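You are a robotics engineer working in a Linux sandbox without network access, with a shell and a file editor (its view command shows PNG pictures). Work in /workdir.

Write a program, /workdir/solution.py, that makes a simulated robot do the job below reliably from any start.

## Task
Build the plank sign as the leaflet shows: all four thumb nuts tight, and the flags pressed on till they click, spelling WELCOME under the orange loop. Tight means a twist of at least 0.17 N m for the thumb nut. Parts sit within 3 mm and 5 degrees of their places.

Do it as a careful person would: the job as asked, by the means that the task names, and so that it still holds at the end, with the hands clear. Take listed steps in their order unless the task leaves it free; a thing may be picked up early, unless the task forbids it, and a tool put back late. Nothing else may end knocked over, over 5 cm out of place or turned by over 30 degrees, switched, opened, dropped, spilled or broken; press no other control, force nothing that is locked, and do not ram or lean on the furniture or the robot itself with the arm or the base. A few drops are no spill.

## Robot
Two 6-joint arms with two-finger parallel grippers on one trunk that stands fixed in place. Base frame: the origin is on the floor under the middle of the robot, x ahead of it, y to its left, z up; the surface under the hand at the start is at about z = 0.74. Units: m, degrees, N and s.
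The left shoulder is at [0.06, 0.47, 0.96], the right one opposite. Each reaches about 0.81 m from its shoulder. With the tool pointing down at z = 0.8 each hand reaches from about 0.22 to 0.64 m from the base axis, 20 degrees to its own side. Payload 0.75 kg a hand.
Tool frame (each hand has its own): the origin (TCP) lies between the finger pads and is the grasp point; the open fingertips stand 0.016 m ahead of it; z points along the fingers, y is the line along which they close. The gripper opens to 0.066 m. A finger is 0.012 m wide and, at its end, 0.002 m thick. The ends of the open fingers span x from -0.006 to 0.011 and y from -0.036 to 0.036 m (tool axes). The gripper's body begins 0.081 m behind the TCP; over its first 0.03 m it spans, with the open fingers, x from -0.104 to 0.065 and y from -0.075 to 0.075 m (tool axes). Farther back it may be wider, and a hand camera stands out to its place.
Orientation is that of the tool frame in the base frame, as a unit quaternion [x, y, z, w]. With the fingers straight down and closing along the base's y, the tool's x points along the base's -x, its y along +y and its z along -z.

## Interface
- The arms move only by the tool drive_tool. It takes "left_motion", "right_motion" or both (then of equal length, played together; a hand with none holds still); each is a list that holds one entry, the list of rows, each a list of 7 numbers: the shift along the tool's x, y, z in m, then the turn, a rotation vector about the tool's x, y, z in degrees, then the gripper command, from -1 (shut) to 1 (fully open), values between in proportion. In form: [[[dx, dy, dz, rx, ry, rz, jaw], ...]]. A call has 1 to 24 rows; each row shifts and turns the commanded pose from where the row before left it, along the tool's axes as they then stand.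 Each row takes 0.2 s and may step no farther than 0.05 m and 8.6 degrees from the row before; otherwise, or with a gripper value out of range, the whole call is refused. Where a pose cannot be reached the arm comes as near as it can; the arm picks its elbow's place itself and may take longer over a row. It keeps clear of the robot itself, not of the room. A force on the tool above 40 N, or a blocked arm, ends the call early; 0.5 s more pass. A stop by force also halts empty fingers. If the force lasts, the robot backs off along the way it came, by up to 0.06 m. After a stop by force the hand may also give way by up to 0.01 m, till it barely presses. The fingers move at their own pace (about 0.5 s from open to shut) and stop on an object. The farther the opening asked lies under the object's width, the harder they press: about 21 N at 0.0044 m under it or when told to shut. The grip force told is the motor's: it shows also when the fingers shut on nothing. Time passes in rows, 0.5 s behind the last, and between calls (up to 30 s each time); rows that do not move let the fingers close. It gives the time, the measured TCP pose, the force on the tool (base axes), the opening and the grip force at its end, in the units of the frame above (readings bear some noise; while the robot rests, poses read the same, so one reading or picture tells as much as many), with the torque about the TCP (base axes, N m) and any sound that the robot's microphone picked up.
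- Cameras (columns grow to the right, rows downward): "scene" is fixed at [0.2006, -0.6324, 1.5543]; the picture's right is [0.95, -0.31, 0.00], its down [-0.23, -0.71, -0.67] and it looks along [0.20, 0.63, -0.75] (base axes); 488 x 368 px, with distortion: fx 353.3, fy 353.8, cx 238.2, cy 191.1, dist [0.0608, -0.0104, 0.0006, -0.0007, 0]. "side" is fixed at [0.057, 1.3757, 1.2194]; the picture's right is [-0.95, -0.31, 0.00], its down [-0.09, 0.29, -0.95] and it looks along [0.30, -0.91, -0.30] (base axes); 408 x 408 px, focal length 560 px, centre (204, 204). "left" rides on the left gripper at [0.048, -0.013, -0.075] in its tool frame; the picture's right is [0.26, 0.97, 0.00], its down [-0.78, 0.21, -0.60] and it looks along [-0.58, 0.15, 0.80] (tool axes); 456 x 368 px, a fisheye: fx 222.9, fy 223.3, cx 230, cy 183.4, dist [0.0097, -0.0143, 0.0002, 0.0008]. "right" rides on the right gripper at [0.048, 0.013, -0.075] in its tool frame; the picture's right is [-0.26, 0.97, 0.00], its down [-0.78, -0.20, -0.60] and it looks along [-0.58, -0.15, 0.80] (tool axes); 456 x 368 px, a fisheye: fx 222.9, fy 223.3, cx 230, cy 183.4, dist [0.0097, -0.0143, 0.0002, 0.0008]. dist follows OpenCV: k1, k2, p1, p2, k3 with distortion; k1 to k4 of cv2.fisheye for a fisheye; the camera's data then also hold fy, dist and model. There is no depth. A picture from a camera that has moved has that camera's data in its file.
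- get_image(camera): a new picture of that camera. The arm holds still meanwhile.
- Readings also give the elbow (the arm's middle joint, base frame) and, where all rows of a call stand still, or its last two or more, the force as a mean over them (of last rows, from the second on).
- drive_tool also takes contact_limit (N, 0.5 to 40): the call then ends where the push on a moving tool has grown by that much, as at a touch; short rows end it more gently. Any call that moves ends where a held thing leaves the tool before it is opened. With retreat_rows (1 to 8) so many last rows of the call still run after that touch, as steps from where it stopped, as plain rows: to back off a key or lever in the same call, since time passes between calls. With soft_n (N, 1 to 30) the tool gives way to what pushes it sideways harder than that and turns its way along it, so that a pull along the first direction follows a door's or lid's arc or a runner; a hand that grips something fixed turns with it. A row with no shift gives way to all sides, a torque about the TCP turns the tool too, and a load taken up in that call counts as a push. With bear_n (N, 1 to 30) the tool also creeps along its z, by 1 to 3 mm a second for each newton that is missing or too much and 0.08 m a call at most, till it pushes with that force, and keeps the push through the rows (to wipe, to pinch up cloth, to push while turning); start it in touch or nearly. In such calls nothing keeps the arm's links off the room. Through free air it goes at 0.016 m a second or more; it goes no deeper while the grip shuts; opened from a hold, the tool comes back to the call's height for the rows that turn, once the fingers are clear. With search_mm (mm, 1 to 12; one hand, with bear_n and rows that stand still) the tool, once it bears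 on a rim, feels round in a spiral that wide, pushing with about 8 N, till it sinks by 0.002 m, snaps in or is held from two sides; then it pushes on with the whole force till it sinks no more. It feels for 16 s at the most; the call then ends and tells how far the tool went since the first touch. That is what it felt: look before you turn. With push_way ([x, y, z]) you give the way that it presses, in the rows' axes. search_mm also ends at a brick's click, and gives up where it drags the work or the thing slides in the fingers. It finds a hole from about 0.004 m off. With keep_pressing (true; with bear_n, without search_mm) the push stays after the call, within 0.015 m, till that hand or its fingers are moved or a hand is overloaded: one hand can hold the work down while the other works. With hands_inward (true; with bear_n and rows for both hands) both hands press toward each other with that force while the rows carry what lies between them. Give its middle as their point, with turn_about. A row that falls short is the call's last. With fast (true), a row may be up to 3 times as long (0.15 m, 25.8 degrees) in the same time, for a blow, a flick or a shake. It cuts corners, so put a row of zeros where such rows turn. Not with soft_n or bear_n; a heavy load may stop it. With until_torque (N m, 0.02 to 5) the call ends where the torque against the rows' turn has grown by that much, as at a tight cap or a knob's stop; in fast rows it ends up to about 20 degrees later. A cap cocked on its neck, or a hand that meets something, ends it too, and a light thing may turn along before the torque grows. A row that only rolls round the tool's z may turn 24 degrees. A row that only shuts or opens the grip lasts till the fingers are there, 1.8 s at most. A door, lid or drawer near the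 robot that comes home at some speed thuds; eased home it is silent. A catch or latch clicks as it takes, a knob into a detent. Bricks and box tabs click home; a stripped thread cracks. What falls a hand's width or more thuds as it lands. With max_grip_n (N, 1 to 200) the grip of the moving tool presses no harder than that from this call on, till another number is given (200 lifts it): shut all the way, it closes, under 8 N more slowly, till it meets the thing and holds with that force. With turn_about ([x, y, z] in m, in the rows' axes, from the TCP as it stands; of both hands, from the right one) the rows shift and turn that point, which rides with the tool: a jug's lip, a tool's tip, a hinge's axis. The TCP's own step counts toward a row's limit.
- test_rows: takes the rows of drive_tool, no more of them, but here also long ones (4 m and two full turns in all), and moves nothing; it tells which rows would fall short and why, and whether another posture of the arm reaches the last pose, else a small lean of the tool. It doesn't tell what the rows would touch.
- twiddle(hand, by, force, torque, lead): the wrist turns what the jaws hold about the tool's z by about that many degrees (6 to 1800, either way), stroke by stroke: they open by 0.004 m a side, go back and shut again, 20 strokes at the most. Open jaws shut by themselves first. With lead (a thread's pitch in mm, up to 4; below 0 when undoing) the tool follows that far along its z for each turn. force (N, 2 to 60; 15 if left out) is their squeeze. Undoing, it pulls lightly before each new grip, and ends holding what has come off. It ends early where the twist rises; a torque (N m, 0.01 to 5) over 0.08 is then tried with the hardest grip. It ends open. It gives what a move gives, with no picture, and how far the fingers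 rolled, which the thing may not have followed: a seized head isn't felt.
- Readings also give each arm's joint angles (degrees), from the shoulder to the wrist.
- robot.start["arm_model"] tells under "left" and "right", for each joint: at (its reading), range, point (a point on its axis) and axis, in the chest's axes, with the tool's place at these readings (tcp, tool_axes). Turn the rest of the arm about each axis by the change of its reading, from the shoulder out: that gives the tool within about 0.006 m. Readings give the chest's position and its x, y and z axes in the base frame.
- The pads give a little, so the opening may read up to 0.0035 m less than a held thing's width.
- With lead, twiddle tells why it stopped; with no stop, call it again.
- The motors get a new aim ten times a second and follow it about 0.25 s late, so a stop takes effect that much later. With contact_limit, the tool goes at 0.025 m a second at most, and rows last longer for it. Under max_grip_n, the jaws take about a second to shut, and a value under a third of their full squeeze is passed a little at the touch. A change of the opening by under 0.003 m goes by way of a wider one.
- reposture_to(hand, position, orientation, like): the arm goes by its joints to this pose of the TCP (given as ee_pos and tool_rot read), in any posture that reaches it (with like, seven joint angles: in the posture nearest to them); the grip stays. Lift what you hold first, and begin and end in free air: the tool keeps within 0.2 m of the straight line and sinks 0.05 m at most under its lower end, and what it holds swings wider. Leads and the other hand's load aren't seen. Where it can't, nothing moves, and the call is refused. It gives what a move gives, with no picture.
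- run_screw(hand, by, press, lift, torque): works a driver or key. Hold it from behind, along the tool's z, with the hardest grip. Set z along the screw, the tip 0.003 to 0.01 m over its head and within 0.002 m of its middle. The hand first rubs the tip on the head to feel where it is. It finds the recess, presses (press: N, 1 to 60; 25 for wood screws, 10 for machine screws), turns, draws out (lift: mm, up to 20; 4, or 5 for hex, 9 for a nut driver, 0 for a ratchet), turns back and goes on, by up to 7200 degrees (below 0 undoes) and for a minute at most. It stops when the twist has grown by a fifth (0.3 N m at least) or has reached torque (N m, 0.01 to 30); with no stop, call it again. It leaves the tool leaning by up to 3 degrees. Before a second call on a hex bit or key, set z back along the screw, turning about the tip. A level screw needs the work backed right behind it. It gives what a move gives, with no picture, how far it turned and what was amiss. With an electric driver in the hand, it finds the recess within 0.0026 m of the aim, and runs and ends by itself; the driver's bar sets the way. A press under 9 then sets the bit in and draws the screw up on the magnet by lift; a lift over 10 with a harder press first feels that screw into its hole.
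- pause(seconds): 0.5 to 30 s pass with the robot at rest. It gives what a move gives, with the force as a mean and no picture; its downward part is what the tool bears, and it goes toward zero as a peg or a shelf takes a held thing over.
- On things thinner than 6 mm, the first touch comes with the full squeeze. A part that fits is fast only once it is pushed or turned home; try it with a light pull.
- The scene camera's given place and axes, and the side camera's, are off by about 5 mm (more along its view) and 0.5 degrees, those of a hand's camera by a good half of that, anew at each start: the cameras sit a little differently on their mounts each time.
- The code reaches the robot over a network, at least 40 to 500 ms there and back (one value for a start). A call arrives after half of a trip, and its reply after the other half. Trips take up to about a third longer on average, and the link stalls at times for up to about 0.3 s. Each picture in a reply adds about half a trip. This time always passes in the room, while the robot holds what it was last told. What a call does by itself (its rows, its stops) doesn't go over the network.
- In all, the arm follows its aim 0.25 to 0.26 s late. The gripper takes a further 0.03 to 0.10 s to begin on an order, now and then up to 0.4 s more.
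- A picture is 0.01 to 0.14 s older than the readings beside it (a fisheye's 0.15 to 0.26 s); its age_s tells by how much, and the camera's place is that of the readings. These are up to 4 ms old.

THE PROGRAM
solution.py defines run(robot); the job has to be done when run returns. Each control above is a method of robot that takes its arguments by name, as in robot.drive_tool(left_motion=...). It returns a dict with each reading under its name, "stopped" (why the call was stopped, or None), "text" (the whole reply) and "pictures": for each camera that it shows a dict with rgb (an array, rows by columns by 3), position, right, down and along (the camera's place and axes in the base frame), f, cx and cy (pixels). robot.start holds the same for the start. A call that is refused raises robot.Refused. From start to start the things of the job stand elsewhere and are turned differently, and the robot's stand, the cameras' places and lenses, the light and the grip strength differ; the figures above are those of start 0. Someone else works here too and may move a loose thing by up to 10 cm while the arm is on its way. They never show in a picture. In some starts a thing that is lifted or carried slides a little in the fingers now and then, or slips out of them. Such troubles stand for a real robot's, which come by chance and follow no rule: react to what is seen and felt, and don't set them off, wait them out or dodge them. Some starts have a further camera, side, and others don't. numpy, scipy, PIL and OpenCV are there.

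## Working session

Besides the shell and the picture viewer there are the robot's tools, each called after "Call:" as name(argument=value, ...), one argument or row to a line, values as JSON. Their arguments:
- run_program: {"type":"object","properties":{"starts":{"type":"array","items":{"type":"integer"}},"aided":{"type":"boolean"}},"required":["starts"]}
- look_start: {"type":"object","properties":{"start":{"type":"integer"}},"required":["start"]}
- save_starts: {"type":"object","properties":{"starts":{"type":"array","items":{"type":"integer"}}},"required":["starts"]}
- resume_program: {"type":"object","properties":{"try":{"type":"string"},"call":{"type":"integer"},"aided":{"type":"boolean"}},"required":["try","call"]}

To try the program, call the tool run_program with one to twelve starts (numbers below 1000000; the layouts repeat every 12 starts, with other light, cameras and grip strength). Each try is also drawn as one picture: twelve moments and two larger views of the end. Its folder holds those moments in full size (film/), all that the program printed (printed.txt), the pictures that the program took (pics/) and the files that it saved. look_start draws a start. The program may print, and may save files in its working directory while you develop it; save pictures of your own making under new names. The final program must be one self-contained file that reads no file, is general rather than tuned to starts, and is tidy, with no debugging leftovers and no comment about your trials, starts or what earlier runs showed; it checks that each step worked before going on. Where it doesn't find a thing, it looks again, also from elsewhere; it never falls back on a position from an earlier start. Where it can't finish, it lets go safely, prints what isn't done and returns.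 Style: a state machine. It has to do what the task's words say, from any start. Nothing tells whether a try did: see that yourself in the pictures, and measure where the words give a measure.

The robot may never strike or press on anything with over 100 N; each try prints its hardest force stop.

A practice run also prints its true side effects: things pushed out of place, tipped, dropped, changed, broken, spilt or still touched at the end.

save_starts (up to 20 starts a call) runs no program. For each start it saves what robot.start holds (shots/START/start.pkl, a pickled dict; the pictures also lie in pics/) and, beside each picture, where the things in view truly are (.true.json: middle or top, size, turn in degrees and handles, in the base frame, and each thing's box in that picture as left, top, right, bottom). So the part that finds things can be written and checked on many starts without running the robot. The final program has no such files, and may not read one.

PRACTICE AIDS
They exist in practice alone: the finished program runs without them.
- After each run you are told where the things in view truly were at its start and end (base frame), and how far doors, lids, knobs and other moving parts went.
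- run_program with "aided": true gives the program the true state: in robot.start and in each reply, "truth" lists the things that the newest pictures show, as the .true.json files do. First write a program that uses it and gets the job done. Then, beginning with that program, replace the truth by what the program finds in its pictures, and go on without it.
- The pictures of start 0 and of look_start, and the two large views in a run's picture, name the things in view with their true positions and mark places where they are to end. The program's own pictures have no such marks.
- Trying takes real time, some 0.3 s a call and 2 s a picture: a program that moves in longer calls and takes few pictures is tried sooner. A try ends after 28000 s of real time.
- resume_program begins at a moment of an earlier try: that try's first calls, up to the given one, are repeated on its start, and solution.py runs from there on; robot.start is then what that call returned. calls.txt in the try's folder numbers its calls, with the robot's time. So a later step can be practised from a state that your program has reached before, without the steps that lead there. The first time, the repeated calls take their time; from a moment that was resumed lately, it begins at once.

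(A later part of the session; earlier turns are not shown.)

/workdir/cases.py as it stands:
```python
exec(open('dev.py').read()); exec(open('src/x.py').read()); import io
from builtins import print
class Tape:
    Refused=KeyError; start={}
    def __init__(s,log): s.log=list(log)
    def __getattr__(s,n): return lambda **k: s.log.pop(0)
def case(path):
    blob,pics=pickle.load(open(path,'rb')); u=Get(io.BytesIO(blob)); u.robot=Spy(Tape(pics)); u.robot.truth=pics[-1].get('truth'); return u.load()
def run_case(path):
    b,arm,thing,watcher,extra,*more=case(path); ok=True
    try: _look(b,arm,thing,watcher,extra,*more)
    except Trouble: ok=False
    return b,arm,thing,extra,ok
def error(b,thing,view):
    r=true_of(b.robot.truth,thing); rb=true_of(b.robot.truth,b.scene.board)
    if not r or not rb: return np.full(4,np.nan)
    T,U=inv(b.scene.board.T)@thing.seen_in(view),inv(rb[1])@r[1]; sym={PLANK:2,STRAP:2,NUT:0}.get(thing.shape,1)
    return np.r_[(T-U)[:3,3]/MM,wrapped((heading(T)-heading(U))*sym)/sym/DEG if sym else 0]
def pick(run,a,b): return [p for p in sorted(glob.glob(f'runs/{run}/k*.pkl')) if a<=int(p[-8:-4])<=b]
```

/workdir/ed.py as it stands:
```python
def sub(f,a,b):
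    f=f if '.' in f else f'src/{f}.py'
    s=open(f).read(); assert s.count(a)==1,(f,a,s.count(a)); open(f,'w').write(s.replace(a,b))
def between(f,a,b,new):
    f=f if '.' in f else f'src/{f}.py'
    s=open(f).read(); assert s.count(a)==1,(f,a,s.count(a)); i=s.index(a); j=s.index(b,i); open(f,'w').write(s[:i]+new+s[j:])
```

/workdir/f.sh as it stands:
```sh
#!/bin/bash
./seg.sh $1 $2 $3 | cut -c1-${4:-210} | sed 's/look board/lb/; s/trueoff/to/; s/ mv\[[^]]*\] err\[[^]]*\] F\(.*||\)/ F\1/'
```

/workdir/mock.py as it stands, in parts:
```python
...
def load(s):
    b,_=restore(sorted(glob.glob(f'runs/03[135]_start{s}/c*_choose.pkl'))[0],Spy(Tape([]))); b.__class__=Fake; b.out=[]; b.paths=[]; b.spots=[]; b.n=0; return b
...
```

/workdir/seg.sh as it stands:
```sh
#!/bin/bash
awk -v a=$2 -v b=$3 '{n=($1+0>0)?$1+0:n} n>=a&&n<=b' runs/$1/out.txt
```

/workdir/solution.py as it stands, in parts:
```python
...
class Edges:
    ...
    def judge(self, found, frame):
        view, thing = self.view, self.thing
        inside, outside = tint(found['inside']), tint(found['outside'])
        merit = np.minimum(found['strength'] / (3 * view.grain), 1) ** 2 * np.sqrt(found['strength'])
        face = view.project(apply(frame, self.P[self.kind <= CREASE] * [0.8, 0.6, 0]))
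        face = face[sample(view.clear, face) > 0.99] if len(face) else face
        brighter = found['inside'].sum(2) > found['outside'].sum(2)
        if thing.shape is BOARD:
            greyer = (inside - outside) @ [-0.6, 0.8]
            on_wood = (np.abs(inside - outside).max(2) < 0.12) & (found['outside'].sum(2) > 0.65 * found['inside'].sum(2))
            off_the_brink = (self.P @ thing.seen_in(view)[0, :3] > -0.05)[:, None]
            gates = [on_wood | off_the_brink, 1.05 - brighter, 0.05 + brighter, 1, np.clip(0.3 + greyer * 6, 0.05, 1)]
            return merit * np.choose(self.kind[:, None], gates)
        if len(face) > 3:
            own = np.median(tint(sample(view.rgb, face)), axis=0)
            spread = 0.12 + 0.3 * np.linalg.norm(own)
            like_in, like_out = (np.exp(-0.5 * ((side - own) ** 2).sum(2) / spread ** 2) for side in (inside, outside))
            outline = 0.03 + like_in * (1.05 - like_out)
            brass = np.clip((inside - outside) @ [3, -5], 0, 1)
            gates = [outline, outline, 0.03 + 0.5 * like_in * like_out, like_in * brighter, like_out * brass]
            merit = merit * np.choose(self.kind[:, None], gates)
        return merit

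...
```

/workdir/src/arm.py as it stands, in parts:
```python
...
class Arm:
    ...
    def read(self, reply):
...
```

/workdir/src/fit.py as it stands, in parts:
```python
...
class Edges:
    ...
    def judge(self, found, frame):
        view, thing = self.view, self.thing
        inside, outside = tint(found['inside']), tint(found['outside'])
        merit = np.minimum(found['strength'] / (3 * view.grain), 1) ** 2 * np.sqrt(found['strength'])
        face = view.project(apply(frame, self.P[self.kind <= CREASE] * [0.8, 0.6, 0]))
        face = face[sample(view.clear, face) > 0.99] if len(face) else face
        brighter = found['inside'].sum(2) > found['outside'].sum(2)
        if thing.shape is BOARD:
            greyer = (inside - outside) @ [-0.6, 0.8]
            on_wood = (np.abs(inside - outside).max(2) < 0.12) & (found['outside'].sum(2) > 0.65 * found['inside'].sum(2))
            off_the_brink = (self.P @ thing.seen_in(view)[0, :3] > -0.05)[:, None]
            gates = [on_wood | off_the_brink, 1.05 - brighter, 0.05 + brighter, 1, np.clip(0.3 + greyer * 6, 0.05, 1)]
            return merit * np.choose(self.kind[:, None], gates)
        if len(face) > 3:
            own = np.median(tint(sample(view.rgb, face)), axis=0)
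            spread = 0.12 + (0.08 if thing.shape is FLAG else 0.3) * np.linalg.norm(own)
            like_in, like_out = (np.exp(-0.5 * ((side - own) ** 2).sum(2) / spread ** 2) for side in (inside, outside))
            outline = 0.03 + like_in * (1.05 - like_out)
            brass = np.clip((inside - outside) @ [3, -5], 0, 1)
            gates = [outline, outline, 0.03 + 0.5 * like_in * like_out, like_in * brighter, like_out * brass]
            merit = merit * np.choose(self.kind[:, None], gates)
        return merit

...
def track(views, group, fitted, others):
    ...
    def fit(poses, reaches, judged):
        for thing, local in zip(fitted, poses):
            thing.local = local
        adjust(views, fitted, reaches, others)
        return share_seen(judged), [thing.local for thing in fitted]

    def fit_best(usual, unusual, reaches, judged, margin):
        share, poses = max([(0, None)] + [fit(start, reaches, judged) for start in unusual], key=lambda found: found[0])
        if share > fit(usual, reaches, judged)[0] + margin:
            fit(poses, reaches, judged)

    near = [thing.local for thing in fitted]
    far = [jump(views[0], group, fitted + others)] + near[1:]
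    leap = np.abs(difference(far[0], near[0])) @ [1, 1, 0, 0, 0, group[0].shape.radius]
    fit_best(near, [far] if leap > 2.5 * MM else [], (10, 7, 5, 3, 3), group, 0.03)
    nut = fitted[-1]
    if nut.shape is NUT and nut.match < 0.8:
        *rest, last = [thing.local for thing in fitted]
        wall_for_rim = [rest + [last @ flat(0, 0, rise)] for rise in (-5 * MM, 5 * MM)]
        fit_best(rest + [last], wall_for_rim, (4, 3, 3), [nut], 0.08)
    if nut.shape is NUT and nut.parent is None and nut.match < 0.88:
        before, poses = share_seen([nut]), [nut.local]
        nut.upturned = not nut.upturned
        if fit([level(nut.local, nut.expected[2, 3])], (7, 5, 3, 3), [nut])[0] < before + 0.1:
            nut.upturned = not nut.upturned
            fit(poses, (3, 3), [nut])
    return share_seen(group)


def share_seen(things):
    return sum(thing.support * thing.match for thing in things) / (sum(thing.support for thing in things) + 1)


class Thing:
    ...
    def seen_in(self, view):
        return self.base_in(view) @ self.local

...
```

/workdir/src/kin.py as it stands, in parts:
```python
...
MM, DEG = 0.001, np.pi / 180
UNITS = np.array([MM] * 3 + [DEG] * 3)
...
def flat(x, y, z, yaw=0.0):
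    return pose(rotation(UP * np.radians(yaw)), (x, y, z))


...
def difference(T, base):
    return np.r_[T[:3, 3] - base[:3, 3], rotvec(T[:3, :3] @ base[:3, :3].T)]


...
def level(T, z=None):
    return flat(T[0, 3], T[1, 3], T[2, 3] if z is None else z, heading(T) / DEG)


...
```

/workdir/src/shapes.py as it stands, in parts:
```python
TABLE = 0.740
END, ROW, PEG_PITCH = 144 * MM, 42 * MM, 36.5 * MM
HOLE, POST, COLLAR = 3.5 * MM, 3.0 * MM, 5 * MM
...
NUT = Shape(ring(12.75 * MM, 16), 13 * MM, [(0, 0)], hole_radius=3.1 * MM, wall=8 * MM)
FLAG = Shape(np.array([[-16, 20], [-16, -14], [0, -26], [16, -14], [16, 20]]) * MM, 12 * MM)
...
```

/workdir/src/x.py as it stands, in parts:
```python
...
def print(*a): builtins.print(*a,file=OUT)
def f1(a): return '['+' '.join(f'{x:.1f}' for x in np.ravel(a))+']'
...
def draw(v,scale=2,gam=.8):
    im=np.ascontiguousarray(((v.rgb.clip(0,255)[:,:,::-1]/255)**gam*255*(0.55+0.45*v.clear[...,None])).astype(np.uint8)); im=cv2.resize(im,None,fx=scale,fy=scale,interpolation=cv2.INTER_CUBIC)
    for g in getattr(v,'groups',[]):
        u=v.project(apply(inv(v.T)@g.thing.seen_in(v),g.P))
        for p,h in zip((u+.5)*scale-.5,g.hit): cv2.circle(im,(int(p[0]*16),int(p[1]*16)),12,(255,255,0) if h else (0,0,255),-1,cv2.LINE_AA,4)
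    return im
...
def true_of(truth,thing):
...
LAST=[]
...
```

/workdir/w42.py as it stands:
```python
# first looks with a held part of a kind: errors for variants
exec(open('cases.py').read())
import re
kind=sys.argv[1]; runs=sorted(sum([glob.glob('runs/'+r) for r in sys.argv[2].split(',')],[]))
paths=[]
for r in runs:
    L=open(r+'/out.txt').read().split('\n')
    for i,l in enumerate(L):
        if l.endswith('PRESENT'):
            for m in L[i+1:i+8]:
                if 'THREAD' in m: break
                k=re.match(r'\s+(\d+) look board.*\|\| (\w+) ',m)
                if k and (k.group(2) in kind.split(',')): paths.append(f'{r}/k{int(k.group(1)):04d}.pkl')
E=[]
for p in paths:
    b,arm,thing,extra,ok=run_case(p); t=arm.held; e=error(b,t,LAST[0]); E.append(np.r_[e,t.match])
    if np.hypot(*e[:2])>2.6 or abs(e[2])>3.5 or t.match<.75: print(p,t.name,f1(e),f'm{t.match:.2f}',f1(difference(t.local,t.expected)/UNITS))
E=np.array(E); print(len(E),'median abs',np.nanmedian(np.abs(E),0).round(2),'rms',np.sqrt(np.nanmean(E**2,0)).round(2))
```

```bash
cd /workdir; cat > e1.py <<'E'
from ed import *
sub('fit',"spread = 0.12 + (0.08 if thing.shape is FLAG else 0.3) * np.linalg.norm(own)","spread = 0.12 + 0.3 * np.linalg.norm(own)")
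between('fit',"    nut = fitted[-1]\n","    return share_seen(group)\n","""    part, rest = fitted[-1], [thing.local for thing in fitted[:-1]]
    if part.shape is FLAG and part.match < 0.85 and not part.mounted:
        slid = [rest + [part.expected @ flat(x * MM, 0, 0)] for x in (-8, -4, 0, 4, 8)]
        fit_best(rest + [part.local], slid, (5, 3, 3), [part], 0.05)
    if part.shape is NUT and part.match < 0.8 and not part.mounted:
        wall_for_rim = [rest + [part.local @ flat(0, 0, rise * MM)] for rise in (-5, 5)]
        fit_best(rest + [part.local], wall_for_rim, (4, 3, 3), [part], 0.08)
    if part.shape is NUT and part.match < 0.88 and part.parent is None:
        before, poses = share_seen([part]), [part.local]
        part.upturned = not part.upturned
        if fit([level(part.local, part.expected[2, 3])], (7, 5, 3, 3), [part])[0] < before + 0.1:
            part.upturned = not part.upturned
            fit(poses, (3, 3), [part])
""")
E
python3 e1.py; sed -i 's/or t.match<.75/or t.match<.85 or "1288" in p or "1211" in p or "1532" in p/' w42.py; python3 w42.py W,L,C,O,M,E '037_*,035_*'
```

```text
runs/037_start56/k1400.pkl W [-1.0 -0.3 3.8 0.6] m1.00 [1.7 0.3 -1.0 -0.4 -0.6 -0.6]
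runs/037_start56/k1516.pkl L [-1.0 -0.8 1.0 1.2] m0.83 [0.8 0.6 -0.9 0.4 1.0 -0.6]
runs/037_start59/k1288.pkl W [2.3 -0.1 8.3 0.0] m0.82 [5.8 0.2 -2.4 -0.7 -2.7 -0.6]
runs/037_start59/k1420.pkl W [-2.0 0.0 0.2 0.7] m0.83 [0.6 -0.1 -0.9 -0.5 0.8 -0.4]
runs/037_start63/k1211.pkl W [-2.1 -0.6 -0.7 0.7] m1.00 [2.7 0.4 0.7 0.1 -0.7 -0.7]
runs/037_start65/k1172.pkl W [-2.2 -1.4 0.9 0.2] m0.96 [-1.2 -0.3 -0.2 -0.2 0.2 0.2]
runs/037_start66/k1215.pkl W [-2.7 -0.2 -0.7 -0.5] m0.98 [1.2 0.2 -0.0 -0.1 -0.6 -0.2]
runs/037_start67/k1532.pkl W [-0.7 0.6 2.0 0.1] m0.86 [5.4 -0.4 -0.8 0.1 -2.8 -0.8]
136 median abs [0.9 0.5 0.7 0.4 1. ] rms [1.1 0.7 1.3 0.5 1. ]
```

```bash
cd /workdir; cat > w43.py <<'E'
exec(open('cases.py').read())
ims=[]
for p in sys.argv[1:]:
    b,arm,thing,extra,ok=run_case('runs/'+p+'.pkl'); t=arm.held or (extra[0] if extra else thing)
    r=true_of(b.robot.truth,b.scene.board); rt=true_of(b.robot.truth,t)
    print(p,t.name,f1(error(b,t,LAST[0])),f'm{t.match:.2f}','board err',f1(difference(b.scene.board.T,r[1])/UNITS),'part err',f1(difference(t.seen_in(LAST[0]),rt[1])/UNITS) if rt else '', [(m.name[:2],round(m.match,2),round(m.support)) for m in b.scene.mounted])
    ims.append(draw(LAST[0]))
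cv2.imwrite('/tmp/a.png',np.hstack(ims))
E
python3 w43.py 037_start59/k1288 037_start59/k1420
```

```text
037_start59/k1288 W [2.3 -0.1 8.3 0.0] m0.82 board err [-9.1 -2.7 -3.3 0.3 0.1 -0.0] part err [-8.9 -0.8 4.5 -2.1 -0.8 -0.0] [('pu', np.float64(1.0), 39), ('bl', np.float64(0.87), 60), ('gr', np.float64(1.0), 28), ('st', np.float64(1.0), 4), ('st', 0.0, 0), ('nu', np.float64(0.0), 1), ('nu', np.float64(0.65), 3), ('nu', 0.0, 0), ('nu', 0.0, 0)]
037_start59/k1420 W [-2.0 0.0 0.2 0.7] m0.83 board err [-8.4 -0.8 -1.0 0.3 0.2 -0.3] part err [-8.9 -3.1 -1.3 0.7 -0.4 0.4] [('pu', np.float64(1.0), 40), ('bl', np.float64(0.9), 66), ('gr', np.float64(1.0), 28), ('st', np.float64(1.0), 5), ('st', 0.0, 0), ('nu', 0.0, 0), ('nu', np.float64(1.0), 3), ('nu', 0.0, 0), ('nu', 0.0, 0)]
```

View /tmp/a.png

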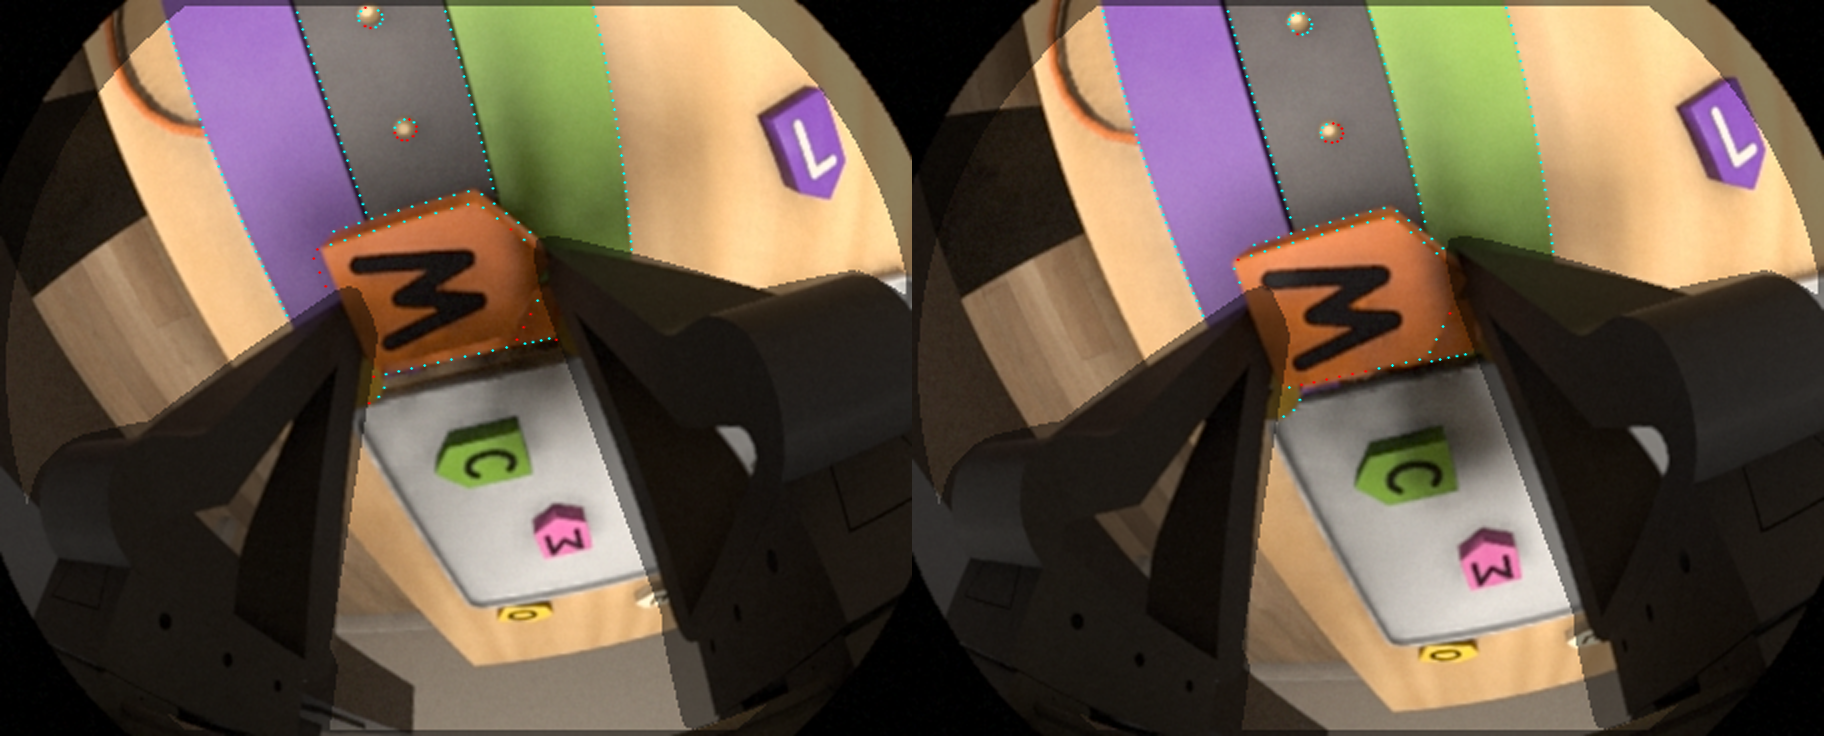

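```bash
cd /workdir; python3 - <<'E'
import pickle,glob
for f in sorted(glob.glob('runs/037_start59/l1*.pkl')):
    n=int(f.split('/l')[-1][:4])
    if n<1280: continue
    for i,l in enumerate(pickle.load(open(f,'rb'))):
        r=l['reply']
        if r.get('heard'): print(n+i+1,f.split('_')[-1],l['kind'],r['heard'],r['clock'])
E
grep -n "done\|FETCH" runs/037_start59/out.txt | tail -42 | cut -c1-100
```

```text
1299 thread.pkl drive_tool snap 2572.4
1307 thread.pkl drive_tool pop 2604.4
1320 thread.pkl drive_tool snap 2622.2
1328 thread.pkl drive_tool pop 2653.3
1336 thread.pkl drive_tool snap 2665.9
1352 thread.pkl drive_tool pop 2738.3
1504 press.pkl drive_tool snap 3086.4
1546 press.pkl drive_tool snap 3186.1
1594 press.pkl drive_tool snap 3273.6
1628 press.pkl drive_tool snap 3361.5
1690 thread.pkl drive_tool snap 3460.9
1729 thread.pkl drive_tool snap 3540.6
52:149 t=305 FETCH black plank left tilt 0 open 16 cost 0.8 from [430.4 336.1 764.4] to [339.3 -20.2
81:done: black plank
83:207 t=404 FETCH green plank left tilt 8 open 16 cost 1.3 from [451.0 200.9 764.6] to [380.6 -18.4
101:done: green plank
103:246 t=486 FETCH strap left tilt 0 open 16 cost 6.0 from [505.1 410.8 762.3] to [296.3 -24.2 762.
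109:259 t=513 FETCH strap right tilt 0 open 16 cost 0.9 from [296.3 -24.2 762.5] to [333.7 -160.3 76
125:done: strap
127:284 t=581 FETCH strap left tilt 0 open 16 cost 0.7 from [346.2 386.1 761.9] to [345.0 120.9 767.
143:done: strap
145:308 t=639 FETCH nut right tilt 0 open 16 cost 0.2 from [249.1 -228.2 753.2] to [378.7 -162.3 777
277:done: nut
279:509 t=1007 FETCH nut right tilt 0 open 16 cost 0.9 from [561.3 -211.4 757.3] to [294.7 -168.5 77
398:done: nut
400:674 t=1304 FETCH nut right tilt 16 open 16 cost 5.6 from [259.5 -392.9 753.0] to [300.6 -11.0 77
406:684 t=1327 FETCH nut left tilt 0 open 16 cost 0.2 from [300.6 -11.0 772.9] to [386.6 111.5 777.5
521:done: nut
523:872 t=1644 FETCH nut right tilt 24 open 16 cost 6.3 from [603.2 -158.1 753.3] to [388.1 34.7 774
529:895 t=1682 FETCH nut left tilt 0 open 16 cost 0.2 from [388.1 34.7 774.4] to [306.2 120.5 779.0]
594:1079 t=2104 FETCH nut left tilt 0 open 16 cost 0.5 from [386.8 36.5 774.9] to [308.5 121.4 779.9
722:done: nut
724:1275 t=2523 FETCH W right tilt 0 open 16 cost 0.4 from [534.2 -466.5 751.8] to [349.4 -127.9 771
766:1409 t=2832 FETCH W right tilt 8 open 16 cost 1.2 from [539.2 -466.4 751.9] to [345.4 -137.7 773
790:done: W
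792:1475 t=2999 FETCH E right tilt 0 open 16 cost 0.3 from [444.2 -482.4 751.9] to [342.9 -105.6 772
811:done: E
813:1509 t=3093 FETCH L right tilt 0 open 16 cost 0.7 from [499.8 -123.1 751.8] to [341.2 -72.1 773.
835:done: L
837:1551 t=3192 FETCH C right tilt 0 open 16 cost 0.9 from [336.5 -242.9 755.7] to [340.9 -39.7 773.
860:done: C
862:1599 t=3280 FETCH O right tilt 0 open 16 cost 0.2 from [322.9 -448.7 752.1] to [341.1 -3.7 773.0
881:done: O
883:1633 t=3368 FETCH M right tilt 8 open 16 cost 1.2 from [365.6 -327.3 755.9] to [342.1 32.3 773.3
917:done: M
919:1697 t=3470 FETCH E right tilt 16 open 16 cost 4.2 from [517.8 -314.9 756.2] to [345.3 75.0 773.
940:done: E
956:done: W
966:done: E
976:done: L
986:done: C
996:done: O
1006:done: M
1016:done: E
```

```bash
cd /workdir; ./f.sh 037_start59 1736 1830 200;  ./f.sh 037_start59 1633 1690 200
```

```text
  1736 lb m1.00/2 F[13.3 20.8 -3.4] || E m1.00/44 err[0.4 0.7 0.0 0.1] to[-0.6 -0.7 0.0 0.0] tilt 0
done: E
1736 t=3550 CHOOSE
1736 t=3550 INSPECT
  1739 lb m1.00/2 mv[-0.8 -0.5 -0.6 -0.1] err[-8.9 -0.8 -1.9 -0.5] F[7.6 10.4 -4.4]
  1742 lb m0.67/2 mv[0.7 2.0 0.0 0.2] err[-8.2 1.2 -1.8 -0.3] F[-7.1 11.1 1.4]
1742 t=3569 SURVEY
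    bo m0.65 pu m0.86 bl m0.90 gr m0.96 st m0.96 st m0.98 nu m0.92 nu m0.94 nu m0.97 nu m0.97 O m0.98 E m0.91 C m0.94 E m0.81 M m0.83 L m0.79 W m0.78 cpu 26
1783 t=3637 CHOOSE
1783 t=3637 VERIFY
  1786 lb m0.00/0 F[1.7 1.2 4.0] || W m1.00/44 err[-1.5 0.3 -0.0 -0.1] to[2.2 -0.3 0.0 1.0] tilt 0
1786 t=3668 PUSH
1795 t=3684 VERIFY
  1798 lb m0.00/0 F[-6.9 -6.5 2.9] || W m1.00/44 err[-1.4 0.0 -0.0 -0.0] to[2.2 -0.3 0.0 1.0] tilt 0
1798 t=3687 PUSH
1808 t=3704 VERIFY
  1811 lb m0.00/0 F[-7.1 -5.9 2.1] || W m1.00/44 err[-1.3 -0.0 -0.0 0.1] to[2.2 -0.3 0.0 1.0] tilt 0
done: W
1811 t=3708 CHOOSE
1811 t=3708 VERIFY
  1814 lb m1.00/2 F[-7.5 -8.6 0.4] || E m1.00/55 
1814 t=3713 PUSH
1824 t=3729 VERIFY
  1827 lb m1.00/2 F[-7.9 -9.1 1.2] || E m0.98/55 
1827 t=3733 PUSH
  1633 lb m1.00/2 F[11.9 18.1 -3.7] || O m1.00/55 err[0.2 -0.4 0.0 -0.3] to[-0.2 0.4 0.0 0.0] tilt 0
done: O
1633 t=3368 CHOOSE
1633 t=3368 FETCH M right tilt 8 open 16 cost 1.2 from [365.6 -327.3 755.9] to [342.1 32.3 773.3] mount
  1635 look M m0.96/55 mv[-1.5 -3.4 -1.6 0.5] err[-10.1 -0.7 -1.7 0.1] F[1.5 -0.2 4.4]
  1637 look M m0.96/55 mv[0.1 -0.7 0.1 -0.2] err[-9.9 -1.4 -1.6 -0.1] F[3.0 1.8 3.4]
      shut 45.0 of 46.0 F[5.2 2.1 5.8]
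1640 t=3381 PRESENT
  1643 lb m1.00/2 F[0.9 2.7 2.3] || M m0.95/41 err[0.2 0.4 1.5 0.8] to[-2.8 3.1 40.0 0.0] tilt 1
      gaps [-2.7 3.5 41.5] [-2.7 3.5 41.5] hand [0.9 0.2 -2.2 -1.2 0.6 -0.6] w45.0
1643 t=3387 THREAD
  1645 lb m1.00/2 F[2.1 0.3 3.9] || M m0.95/41 err[0.1 -0.3 0.3 -0.1] to[-1.7 0.2 14.0 0.0] tilt 1
      gaps [-1.6 -0.1 14.3] [-1.6 -0.1 14.3] hand [0.8 -0.0 -2.0 -0.6 1.6 -0.4] w45.0
  1650 lb m1.00/2 F[12.0 19.2 -4.1] || M m0.93/41 err[0.8 0.3 0.6 1.2] to[-0.7 1.3 12.0 -1.0] tilt 2
      gaps [0.1 1.5 12.6] [0.1 1.5 12.6] hand [0.8 0.2 -1.8 -0.7 1.2 -0.8] w45.0
  1659 lb m1.00/2 F[8.8 13.6 -5.8] || M m0.95/41 err[-1.9 1.2 -3.3 1.0] to[1.4 -0.6 16.0 -1.0] tilt 2
      gaps [-0.5 0.5 12.7] [-0.5 0.5 12.7] hand [0.8 0.2 -1.9 -0.7 1.2 -0.8] w45.0
      wiggle 4 left -0.8 F[-1.5 -3.4 2.4]
  1664 lb m1.00/2 F[-1.5 -3.4 2.4] || M m0.97/30 err[-1.3 2.0 1.9 2.0] to[-1.0 -1.0 4.0 -2.0] tilt 2
      gaps [-2.3 1.0 5.9] [-2.3 1.0 5.9] hand [2.0 0.1 -3.3 -1.1 0.8 -0.8] w45.0
  1666 lb m1.00/2 F[-3.6 -4.3 3.4] || M m1.00/30 err[-1.6 2.3 2.0 2.5] to[-1.0 -1.0 4.0 -2.0] tilt 2
      gaps [-2.6 1.3 6.0] [-2.6 1.3 6.0] hand [2.2 0.1 -3.7 -1.5 1.0 -1.3] w45.0
  1672 lb m1.00/2 F[13.0 18.1 -7.2] || M m0.97/30 err[-0.7 1.0 1.9 2.0] to[-1.0 -0.0 3.0 -2.0] tilt 2
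      gaps [-1.8 1.0 4.9] [-1.8 1.0 4.9] hand [2.2 0.2 -3.7 -1.3 0.9 -1.4] w45.0
  1677 lb m1.00/2 F[4.3 4.3 3.5] || M m0.97/30 err[-1.5 0.1 2.0 1.0] to[-0.7 1.3 2.0 -1.0] tilt 2
      gaps [-2.2 1.3 4.0] [-2.2 1.3 4.0] hand [2.2 0.1 -3.7 -1.5 1.2 -1.2] w45.0
  1680 lb m1.00/2 F[-9.4 -16.5 2.0] || M m1.00/30 err[-0.8 0.4 1.4 0.6] to[-0.6 0.3 2.0 -1.0] tilt 2
      gaps [-1.5 0.6 3.4] [-1.5 0.6 3.4] hand [2.0 -0.0 -3.4 -1.1 1.2 -0.7] w45.0
  1688 lb m1.00/2 F[3.4 3.4 3.9] || M m0.97/30 err[-1.2 0.0 2.0 1.5] to[-0.7 1.3 2.0 -1.0] tilt 2
      gaps [-1.9 1.3 4.0] [-1.9 1.3 4.0] hand [2.1 0.1 -3.6 -1.3 1.0 -1.2] w45.0
   >1690 heard: snap | 
      wiggle 3 left 0.3 F[-8.3 -13.8 2.0]
```

```bash
cd /workdir; cat > w44.py <<'E'
import pickle,glob,numpy as np
for r in sorted(glob.glob('runs/03[357]_start*')):
    fs=sorted(glob.glob(r+'/l*_inspect.pkl'))
    if not fs: continue
    T={}
    for l in pickle.load(open(fs[0],'rb')):
        for t in l['reply'].get('truth') or []: T[t['name'],tuple(t['centre']) if 'nut' in t['name'] or 'strap' in t['name'] else 0]=t
    b=[t for (n,_),t in T.items() if 'board' in n][0]; a=np.radians(b['yaw']); u=np.array([np.cos(a),np.sin(a)])
    x=lambda key:sorted(round(float((np.array(t['centre'][:2])-b['centre'][:2])@u*1000),1) for (n,_),t in T.items() if key in n)
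    print(r[-11:],'flags',x('flag'),'nuts',x('nut'),'size',b.get('size'),[t.get('size') for (n,_),t in T.items() if 'purple pl' in n or 'orange l' in n])
E
python3 w44.py
```

```text
033_start32 flags [-108.0, -36.4, -0.2, 36.2, 72.4, 107.7] nuts [-143.7, -143.5, 142.4, 142.6] size [0.31, 0.161, 0.036] [[0.314, 0.041, 0.008], [0.032, 0.046, 0.012]]
033_start33 flags [-108.7, -36.0, -0.8, 35.6, 71.9, 107.3] nuts [-143.4, -142.7, 143.0, 143.3] size [0.31, 0.161, 0.036] [[0.314, 0.041, 0.008], [0.032, 0.046, 0.012]]
033_start34 flags [-108.1, -36.7, -0.5, 35.6, 71.9, 108.1] nuts [-143.0, -142.3, 143.3, 143.6] size [0.31, 0.161, 0.036] [[0.314, 0.041, 0.008], [0.032, 0.046, 0.012]]
033_start35 flags [-108.7, -36.2, 0.2, 35.4, 71.7, 108.1] nuts [-143.6, -142.8, 142.5, 142.8] size [0.31, 0.161, 0.036] [[0.314, 0.041, 0.008], [0.032, 0.046, 0.012]]
033_start37 flags [-108.3, -71.3, -36.2, -0.2, 35.9, 71.9] nuts [-143.0, -142.9, 142.3, 143.4] size [0.31, 0.161, 0.036] [[0.314, 0.041, 0.008], [0.032, 0.046, 0.012]]
033_start39 flags [-108.4, -35.4, 0.6, 36.6, 72.6, 108.6] nuts [-143.6, -143.1, 142.4, 142.9] size [0.31, 0.161, 0.036] [[0.314, 0.041, 0.008], [0.032, 0.046, 0.012]]
033_start40 flags [-108.2, -73.0, -36.8, -0.6, 35.6, 70.9] nuts [-143.4, -143.2, 142.3, 142.6] size [0.31, 0.161, 0.036] [[0.314, 0.041, 0.008], [0.032, 0.046, 0.012]]
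033_start41 flags [-107.4, -71.3, -35.3, -0.2, 35.8, 71.9] nuts [-143.4, -143.1, 143.0, 143.3] size [0.31, 0.161, 0.036] [[0.314, 0.041, 0.008], [0.032, 0.046, 0.012]]
033_start42 flags [-108.6, -72.5, -36.4, -0.3, 35.7, 71.9] nuts [-142.9, -142.8, 142.7, 142.8] size [0.31, 0.161, 0.036] [[0.314, 0.041, 0.008], [0.032, 0.046, 0.012]]
033_start43 flags [-108.2, -72.9, -36.5, -0.2, 35.1, 71.4] nuts [-143.6, -142.8, 142.8, 143.6] size [0.31, 0.161, 0.036] [[0.314, 0.041, 0.008], [0.032, 0.046, 0.012]]
035_start44 flags [-108.6, -36.6, -0.6, 35.4, 71.4, 107.4] nuts [-142.9, -142.4, 142.6, 143.1] size [0.31, 0.161, 0.036] [[0.314, 0.041, 0.008], [0.032, 0.046, 0.012]]
035_start45 flags [-108.4, -36.4, -0.4, 35.6, 71.6, 107.6] nuts [-143.6, -143.1, 142.4, 142.9] size [0.31, 0.161, 0.036] [[0.314, 0.041, 0.008], [0.032, 0.046, 0.012]]
035_start46 flags [-107.7, -34.9, 0.6, 37.0, 72.5, 108.8] nuts [-143.0, -142.9, 142.2, 143.4] size [0.31, 0.161, 0.036] [[0.314, 0.041, 0.008], [0.032, 0.046, 0.012]]
035_start48 flags [-108.4, -36.3, -0.2, 35.9, 71.9, 108.0] nuts [-143.1, -142.5, 142.4, 143.0] size [0.31, 0.161, 0.036] [[0.314, 0.041, 0.008], [0.032, 0.046, 0.012]]
035_start49 flags [-109.4, -73.4, -37.4, -1.4, 34.6, 70.6] nuts [-144.1, -143.6, 141.9, 142.4] size [0.31, 0.161, 0.036] [[0.314, 0.041, 0.008], [0.032, 0.046, 0.012]]
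035_start50 flags [-108.0, -36.0, 0.0, 36.0, 72.0, 108.0] nuts [-143.0, -143.0, 143.0, 143.0] size [0.31, 0.161, 0.036] [[0.314, 0.041, 0.008], [0.032, 0.046, 0.012]]
035_start51 flags [-107.2, -71.2, -35.2, 0.8, 36.9, 71.9] nuts [-142.9, -142.9, 143.3, 143.4] size [0.31, 0.161, 0.036] [[0.314, 0.041, 0.008], [0.032, 0.046, 0.012]]
035_start52 flags [-107.0, -71.0, -35.0, 1.0, 37.0, 73.0] nuts [-143.0, -143.0, 143.0, 143.0] size [0.31, 0.161, 0.036] [[0.314, 0.041, 0.008], [0.032, 0.046, 0.012]]
037_start56 flags [-108.0, -36.0, -0.0, 36.0, 72.0, 108.0] nuts [-143.0, -143.0, 143.0, 143.0] size [0.31, 0.161, 0.036] [[0.314, 0.041, 0.008], [0.032, 0.046, 0.012]]
037_start57 flags [-108.3, -36.2, -0.2, 35.8, 71.9, 107.9] nuts [-142.9, -142.9, 143.3, 143.3] size [0.31, 0.161, 0.036] [[0.314, 0.041, 0.008], [0.032, 0.046, 0.012]]
037_start58 flags [-107.4, -35.1, 1.0, 37.1, 72.3, 108.4] nuts [-143.3, -143.0, 142.6, 142.9] size [0.31, 0.161, 0.036] [[0.314, 0.041, 0.008], [0.032, 0.046, 0.012]]
037_start59 flags [-107.2, -35.2, 0.8, 36.9, 72.9, 108.9] nuts [-142.9, -142.9, 143.3, 143.4] size [0.31, 0.161, 0.036] [[0.314, 0.041, 0.008], [0.032, 0.046, 0.012]]
037_start60 flags [-107.6, -35.6, 0.4, 36.4, 72.4, 108.4] nuts [-142.4, -141.9, 143.6, 144.1] size [0.31, 0.161, 0.036] [[0.314, 0.041, 0.008], [0.032, 0.046, 0.012]]
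037_start62 flags [-108.6, -36.6, -0.6, 35.4, 71.4, 107.4] nuts [-143.4, -142.9, 142.6, 143.1] size [0.31, 0.161, 0.036] [[0.314, 0.041, 0.008], [0.032, 0.046, 0.012]]
037_start63 flags [-107.0, -35.0, 1.0, 37.0, 73.0, 109.0] nuts [-143.0, -142.0, 143.0, 144.0] size [0.31, 0.161, 0.036] [[0.314, 0.041, 0.008], [0.032, 0.046, 0.012]]
037_start64 flags [-107.4, -71.2, -36.1, 0.1, 36.2, 72.4] nuts [-144.2, -143.5, 142.1, 142.8] size [0.31, 0.161, 0.036] [[0.314, 0.041, 0.008], [0.032, 0.046, 0.012]]
037_start65 flags [-107.3, -71.0, -34.8, 1.4, 36.5, 72.8] nuts [-143.3, -143.1, 143.3, 143.5] size [0.31, 0.161, 0.036] [[0.314, 0.041, 0.008], [0.032, 0.046, 0.012]]
037_start66 flags [-109.0, -73.0, -37.0, -1.0, 35.0, 71.0] nuts [-143.0, -143.0, 143.0, 143.0] size [0.31, 0.161, 0.036] [[0.314, 0.041, 0.008], [0.032, 0.046, 0.012]]
037_start67 flags [-109.0, -73.0, -37.0, -1.0, 35.0, 71.0] nuts [-143.0, -143.0, 143.0, 143.0] size [0.31, 0.161, 0.036] [[0.314, 0.041, 0.008], [0.032, 0.046, 0.012]]
```

```bash
cd /workdir; cat > e1.py <<'E'
from ed import *
sub('shapes',"144 * MM, 42 * MM, 36.5 * MM","143 * MM, 42 * MM, 36 * MM")
E
python3 w42.py nut '037_*' | tail -1; python3 w42.py purple,black,green '037_*'| tail -1;  python3 w42.py strap '037_*'| tail -1; python3 e1.py; python3 w42.py W,L,C,O,M '037_*' | tail -1; python3 w42.py nut '037_*' | tail -1; python3 w42.py purple,black,green '037_*'| tail -1;  python3 w42.py strap '037_*'| tail -1; for r in runs/03[357]_start*; do echo -n "${r##*/}:"; grep -o "heard: [a-z, ]*\|^done: [A-Z]\|PUSH" $r/out.txt | sed 's/heard: //; s/done: //' | tr '\n' ' ' | sed 's/  */ /g; s/snap \([A-Z]\) /\1 /g; s/PUSH/P/g'; echo; done | cut -c1-150
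```

```text
45 median abs [1.  0.9 1.2 0.  0.7] rms [1.3 1.1 1.4 0.  0.7]
34 median abs [1.  0.4 0.6 0.3 1. ] rms [1.4 1.  1.2 0.4 1. ]
22 median abs [1.3 0.6 1.1 0.5 0.9] rms [1.6 1.  1.4 0.5 0.9]
58 median abs [0.8 0.5 0.7 0.4 1. ] rms [1.  0.7 1.6 0.5 1. ]
45 median abs [0.6 1.1 1.3 0.  0.7] rms [1.  1.1 1.6 0.  0.7]
34 median abs [1.2 0.4 0.6 0.3 1. ] rms [1.4 0.9 1.2 0.5 1. ]
22 median abs [0.4 0.7 0.7 0.3 0.9] rms [0.6 1.  1.2 0.5 0.9]
033_start32:W E L C O M E 
033_start33:W E L C O M E 
033_start34:W E L C snap pop O M E 
033_start35:W E L C O M E 
033_start36:
033_start37:W E L C O M E 
033_start38:
033_start39:W E L C O M E 
033_start40:W E L C O M E 
033_start41:W E L C O M E 
033_start42:W E L C O M E 
033_start43:W E L C O M E 
035_start44:W E L pop snap C pop snap P P O M E P P W P P E P P L P C P P O P P M P P E 
035_start45:W E L C O M E 
035_start46:W E L C O M E 
035_start47:
035_start48:W E L C O M E 
035_start49:W E L C pop snap P P O M snap pop P E P P W P P E P P L P C P P O P P M P P E 
035_start50:W E L C O M E 
035_start51:W E L C O M E 
035_start52:W E L C O M E 
035_start53:
035_start54:
035_start55:
037_start56:W E L snap pop P C O M E 
037_start57:W E L C O M E 
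037_start58:W E L C O M E 
037_start59:snap pop snap pop snap pop P P W E L C O M E P P W P P E P P L P P C P P O P P M P P E 
037_start60:W E L C O M E 
037_start61:
037_start62:W E L C O M E 
037_start63:W E L C snap pop P O M E 
037_start64:snap pop P W E L C O M E 
037_start65:W E L C O M E 
037_start66:W E L C O M snap pop E 
037_start67:W E L C O M E 
```

```bash
cd /workdir; ./f.sh 037_start56 1560 1620 200; echo; ./f.sh 037_start63 1535 1580 200; echo; ./f.sh 037_start66 1530 1552 200; echo;  ./f.sh 037_start64 1195 1240 200
```

```text
  1560 lb m1.00/2 F[-0.5 1.0 3.4] || C m0.98/47 err[0.5 -1.1 0.5 0.3] to[0.7 3.5 13.0 0.0] tilt 1
      gaps [1.1 2.4 13.5] [1.1 2.4 13.5] hand [-0.2 -0.1 -1.0 -0.3 -0.3 -0.4] w44.8
  1565 lb m1.00/2 F[1.5 3.1 -4.5] || C m0.96/46 err[0.6 -1.2 1.0 1.0] to[-1.3 3.5 11.0 -1.0] tilt 0
      gaps [-0.7 2.3 12.0] [-0.7 2.3 12.0] hand [-0.2 -0.3 -0.9 -1.3 -0.5 -0.6] w44.8
  1573 lb m1.00/2 F[9.6 16.3 -4.9] || C m1.00/46 err[0.6 -1.3 1.4 0.8] to[-1.3 3.5 11.0 -1.0] tilt 1
      gaps [-0.7 2.2 12.4] [-0.7 2.2 12.4] hand [-0.2 -0.1 -1.1 -0.8 -0.3 -0.5] w44.8
  1576 lb m1.00/2 F[-7.2 -14.2 2.8] || C m0.98/46 err[0.7 -0.7 0.3 0.7] to[-1.3 1.5 11.0 -1.0] tilt 1
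      gaps [-0.6 0.8 11.3] [-0.6 0.8 11.3] hand [-0.2 -0.1 -1.0 -1.0 -0.4 -0.4] w44.8
      wiggle 7 left 6.2 F[-6.0 -12.1 4.5]
  1584 lb m1.00/2 F[-6.0 -12.1 4.5] || C m1.00/46 err[0.3 -0.8 1.3 0.8] to[-3.3 4.6 7.0 -1.0] tilt 1
      gaps [-2.9 3.8 8.3] [-2.9 3.8 8.3] hand [-0.2 -0.1 -1.0 -0.7 -0.5 -0.5] w44.8
  1586 lb m1.00/2 F[5.2 10.8 -5.6] || C m1.00/46 err[0.4 -1.1 1.4 1.0] to[-3.3 4.6 16.0 -1.0] tilt 1
      gaps [-2.9 3.4 17.4] [-2.9 3.4 17.4] hand [-0.2 -0.2 -1.0 -1.1 -0.4 -0.7] w44.8
  1593 lb m1.00/2 F[1.9 2.9 4.9] || C m0.96/46 err[0.5 -1.4 1.1 0.8] to[-0.3 2.5 10.0 -1.0] tilt 1
      gaps [0.2 1.1 11.1] [0.2 1.1 11.1] hand [-0.2 -0.1 -1.2 -0.8 -0.4 -0.4] w44.8
      wiggle 4 left 0.3 F[-0.1 -1.4 2.5]
  1598 lb m0.33/2 F[-0.1 -1.4 2.5] || C m1.00/46 err[0.3 -0.9 0.9 0.1] to[-0.4 0.5 1.0 0.0] tilt 1
      gaps [-0.1 -0.4 1.9] [-0.1 -0.4 1.9] hand [-0.2 -0.1 -1.1 -0.6 -0.4 -0.3] w44.8
1598 t=2949 PRESS
   >1600 heard: snap | 
   >1601 heard: pop | 
1602 t=2956 VERIFY
  1605 lb m1.00/2 F[4.0 7.5 -3.8] || C m0.95/55 err[-1.1 -0.1 -1.0 0.4] to[0.6 0.5 1.0 0.0] tilt 0
1605 t=2960 PUSH
   >1609 heard: snap | 

  1535 lb m1.00/2 F[0.4 -0.7 3.8] || O m0.98/48 err[0.6 0.1 0.3 -0.0] to[-1.5 -1.5 14.0 0.0] tilt 1
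      gaps [-0.9 -1.4 14.3] [-0.9 -1.4 14.3] hand [-0.0 0.2 0.0 1.0 -0.5 0.5] w44.7
  1538 lb m1.00/2 F[8.3 -11.4 -4.3] || O m0.98/48 err[0.8 0.3 0.9 -0.0] to[-0.5 -1.5 11.0 0.0] tilt 1
      gaps [0.3 -1.2 11.9] [0.3 -1.2 11.9] hand [-0.0 0.2 -0.1 1.0 -0.4 0.5] w44.7
  1541 lb m1.00/2 F[9.0 -14.2 -6.0] || O m0.98/48 err[1.2 -0.2 0.9 -0.1] to[-0.5 -1.5 10.0 0.0] tilt 1
      gaps [0.7 -1.7 10.9] [0.7 -1.7 10.9] hand [-0.0 0.2 0.0 1.0 -0.6 0.6] w44.7
  1545 lb m1.00/2 F[10.4 -13.1 -5.0] || O m0.98/48 err[0.8 0.3 -0.0 -0.8] to[-0.6 -1.5 12.0 1.0] tilt 1
      gaps [0.3 -1.2 12.0] [0.3 -1.2 12.0] hand [-0.0 0.2 -0.0 0.9 -0.5 0.5] w44.7
  1548 lb m1.00/2 F[-0.3 1.5 2.3] || O m0.98/48 err[0.9 0.2 0.6 -0.1] to[0.5 -1.5 11.0 0.0] tilt 1
      gaps [1.4 -1.3 11.6] [1.4 -1.3 11.6] hand [-0.0 0.1 -0.0 0.9 -0.5 0.4] w44.7
      wiggle 11 left 0.6 F[-5.3 7.0 1.6]
  1560 lb m1.00/2 F[-5.3 7.0 1.6] || O m0.98/47 err[-0.4 -0.3 0.6 -0.0] to[0.5 -0.5 2.0 0.0] tilt 1
      gaps [0.1 -0.8 2.6] [0.1 -0.8 2.6] hand [0.1 0.1 -0.2 0.7 -0.3 0.1] w44.7
1560 t=3011 PRESS
   >1562 heard: snap | 
   >1563 heard: pop | 
1564 t=3019 VERIFY
  1567 lb m1.00/2 F[-6.4 8.2 1.6] || O m0.93/55 err[-0.3 0.2 0.0 0.1] to[0.5 -0.5 0.0 0.0] tilt 0
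1567 t=3023 PUSH
   >1569 heard: snap | 

  1531 lb m0.00/0 F[-3.1 -5.5 2.0] || E m1.00/41 
      gaps [-0.3 -2.0 38.7] [-0.3 -2.0 38.7] hand [-0.8 -0.3 -1.0 -0.0 -0.5 0.2] w44.9
1531 t=2988 THREAD
  1533 lb m1.00/2 F[-1.8 -3.6 4.3] || E m0.98/41 
      gaps [-0.2 -0.1 12.3] [-0.2 -0.1 12.3] hand [-0.9 -0.4 -0.9 0.0 -0.4 0.3] w44.9
  1534 lb m1.00/2 F[-1.8 -3.6 4.3] || E m0.95/41 
      gaps [-0.1 -0.1 12.1] [-0.1 -0.1 12.1] hand [-0.9 -0.4 -0.9 0.3 -0.4 0.3] w44.9
   >1541 heard: snap | 
   >1542 heard: pop | 
      wiggle 8 left -1.4 F[0.6 0.2 -0.7]
  1543 lb m1.00/2 F[0.6 0.2 -0.7] || E m1.00/30 
      gaps [-0.6 -0.4 0.7] [-0.6 -0.4 0.7] hand [-0.6 -0.2 -1.5 0.1 0.0 -0.2] w44.9
1543 t=3033 PRESS
   >1547 heard: snap | 
1549 t=3044 VERIFY
  1552 lb m1.00/1 F[-1.9 -0.6 -5.4] || E m0.95/55 
done: E
1552 t=3048 CHOOSE
1552 t=3048 INSPECT

1195 t=2077 PRESENT
  1197 lb m0.00/0 F[-0.4 -0.7 5.1] || W m1.00/40 err[-0.7 -1.2 1.8 1.3] to[2.9 3.1 40.0 0.0] tilt 1
      gaps [2.1 1.9 41.8] [2.1 1.9 41.8] hand [-0.5 0.4 -2.8 -0.2 -0.7 -1.0] w45.0
1197 t=2082 THREAD
  1199 lb m1.00/2 F[1.4 -1.3 4.7] || W m0.95/40 err[-0.4 -1.5 0.1 1.3] to[1.0 2.0 13.0 -1.0] tilt 1
      gaps [0.6 0.5 13.1] [0.6 0.5 13.1] hand [-0.4 0.4 -3.0 -0.2 -0.8 -0.9] w45.0
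  1204 lb m1.00/2 F[0.3 -0.6 -7.7] || W m0.95/40 err[-0.3 -1.0 -0.2 0.6] to[1.0 2.0 11.0 -1.0] tilt 1
      gaps [0.7 0.9 10.8] [0.7 0.9 10.8] hand [-0.3 0.4 -3.2 0.4 -1.1 -0.7] w45.0
      wiggle 10 left 5.1 F[-3.7 2.0 5.8]
  1215 lb m1.00/2 F[-3.7 2.0 5.8] || W m1.00/40 err[-0.8 -1.5 -0.1 0.9] to[3.7 5.2 7.0 -1.0] tilt 1
      gaps [2.9 3.7 6.9] [2.9 3.7 6.9] hand [-0.4 0.4 -3.1 0.1 -1.1 -0.8] w45.0
  1217 lb m1.00/2 F[7.8 -7.5 -6.7] || W m0.95/40 err[-0.2 -1.0 -0.4 1.2] to[-0.9 0.8 16.0 -1.0] tilt 1
      gaps [-1.1 -0.2 15.6] [-1.1 -0.2 15.6] hand [-0.4 0.4 -3.0 -0.3 -0.7 -0.9] w45.0
  1221 lb m1.00/2 F[6.4 -5.6 -6.3] || W m0.93/40 err[-1.1 -1.1 -0.0 0.5] to[1.0 2.0 11.0 -1.0] tilt 1
      gaps [-0.0 0.8 11.0] [-0.0 0.8 11.0] hand [-0.4 0.4 -3.0 -0.3 -0.9 -0.8] w45.0
      wiggle 8 left -0.1 F[-4.2 4.5 1.7]
  1230 lb m1.00/2 F[-4.2 4.5 1.7] || W m1.00/40 err[-0.9 0.4 0.0 0.7] to[1.3 -1.0 2.0 -2.0] tilt 0
      gaps [0.5 -0.7 2.0] [0.5 -0.7 2.0] hand [-0.4 0.3 -3.2 -0.3 -1.4 -0.8] w45.0
1230 t=2186 PRESS
   >1232 heard: snap | 
   >1233 heard: pop | 
1234 t=2194 VERIFY
  1237 lb m1.00/1 F[-6.8 6.7 0.9] || W m1.00/55 err[-1.9 0.9 -1.0 -0.2] to[2.3 -0.9 1.0 -1.0] tilt 0
1237 t=2197 PUSH
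   >1242 heard: snap | 
```

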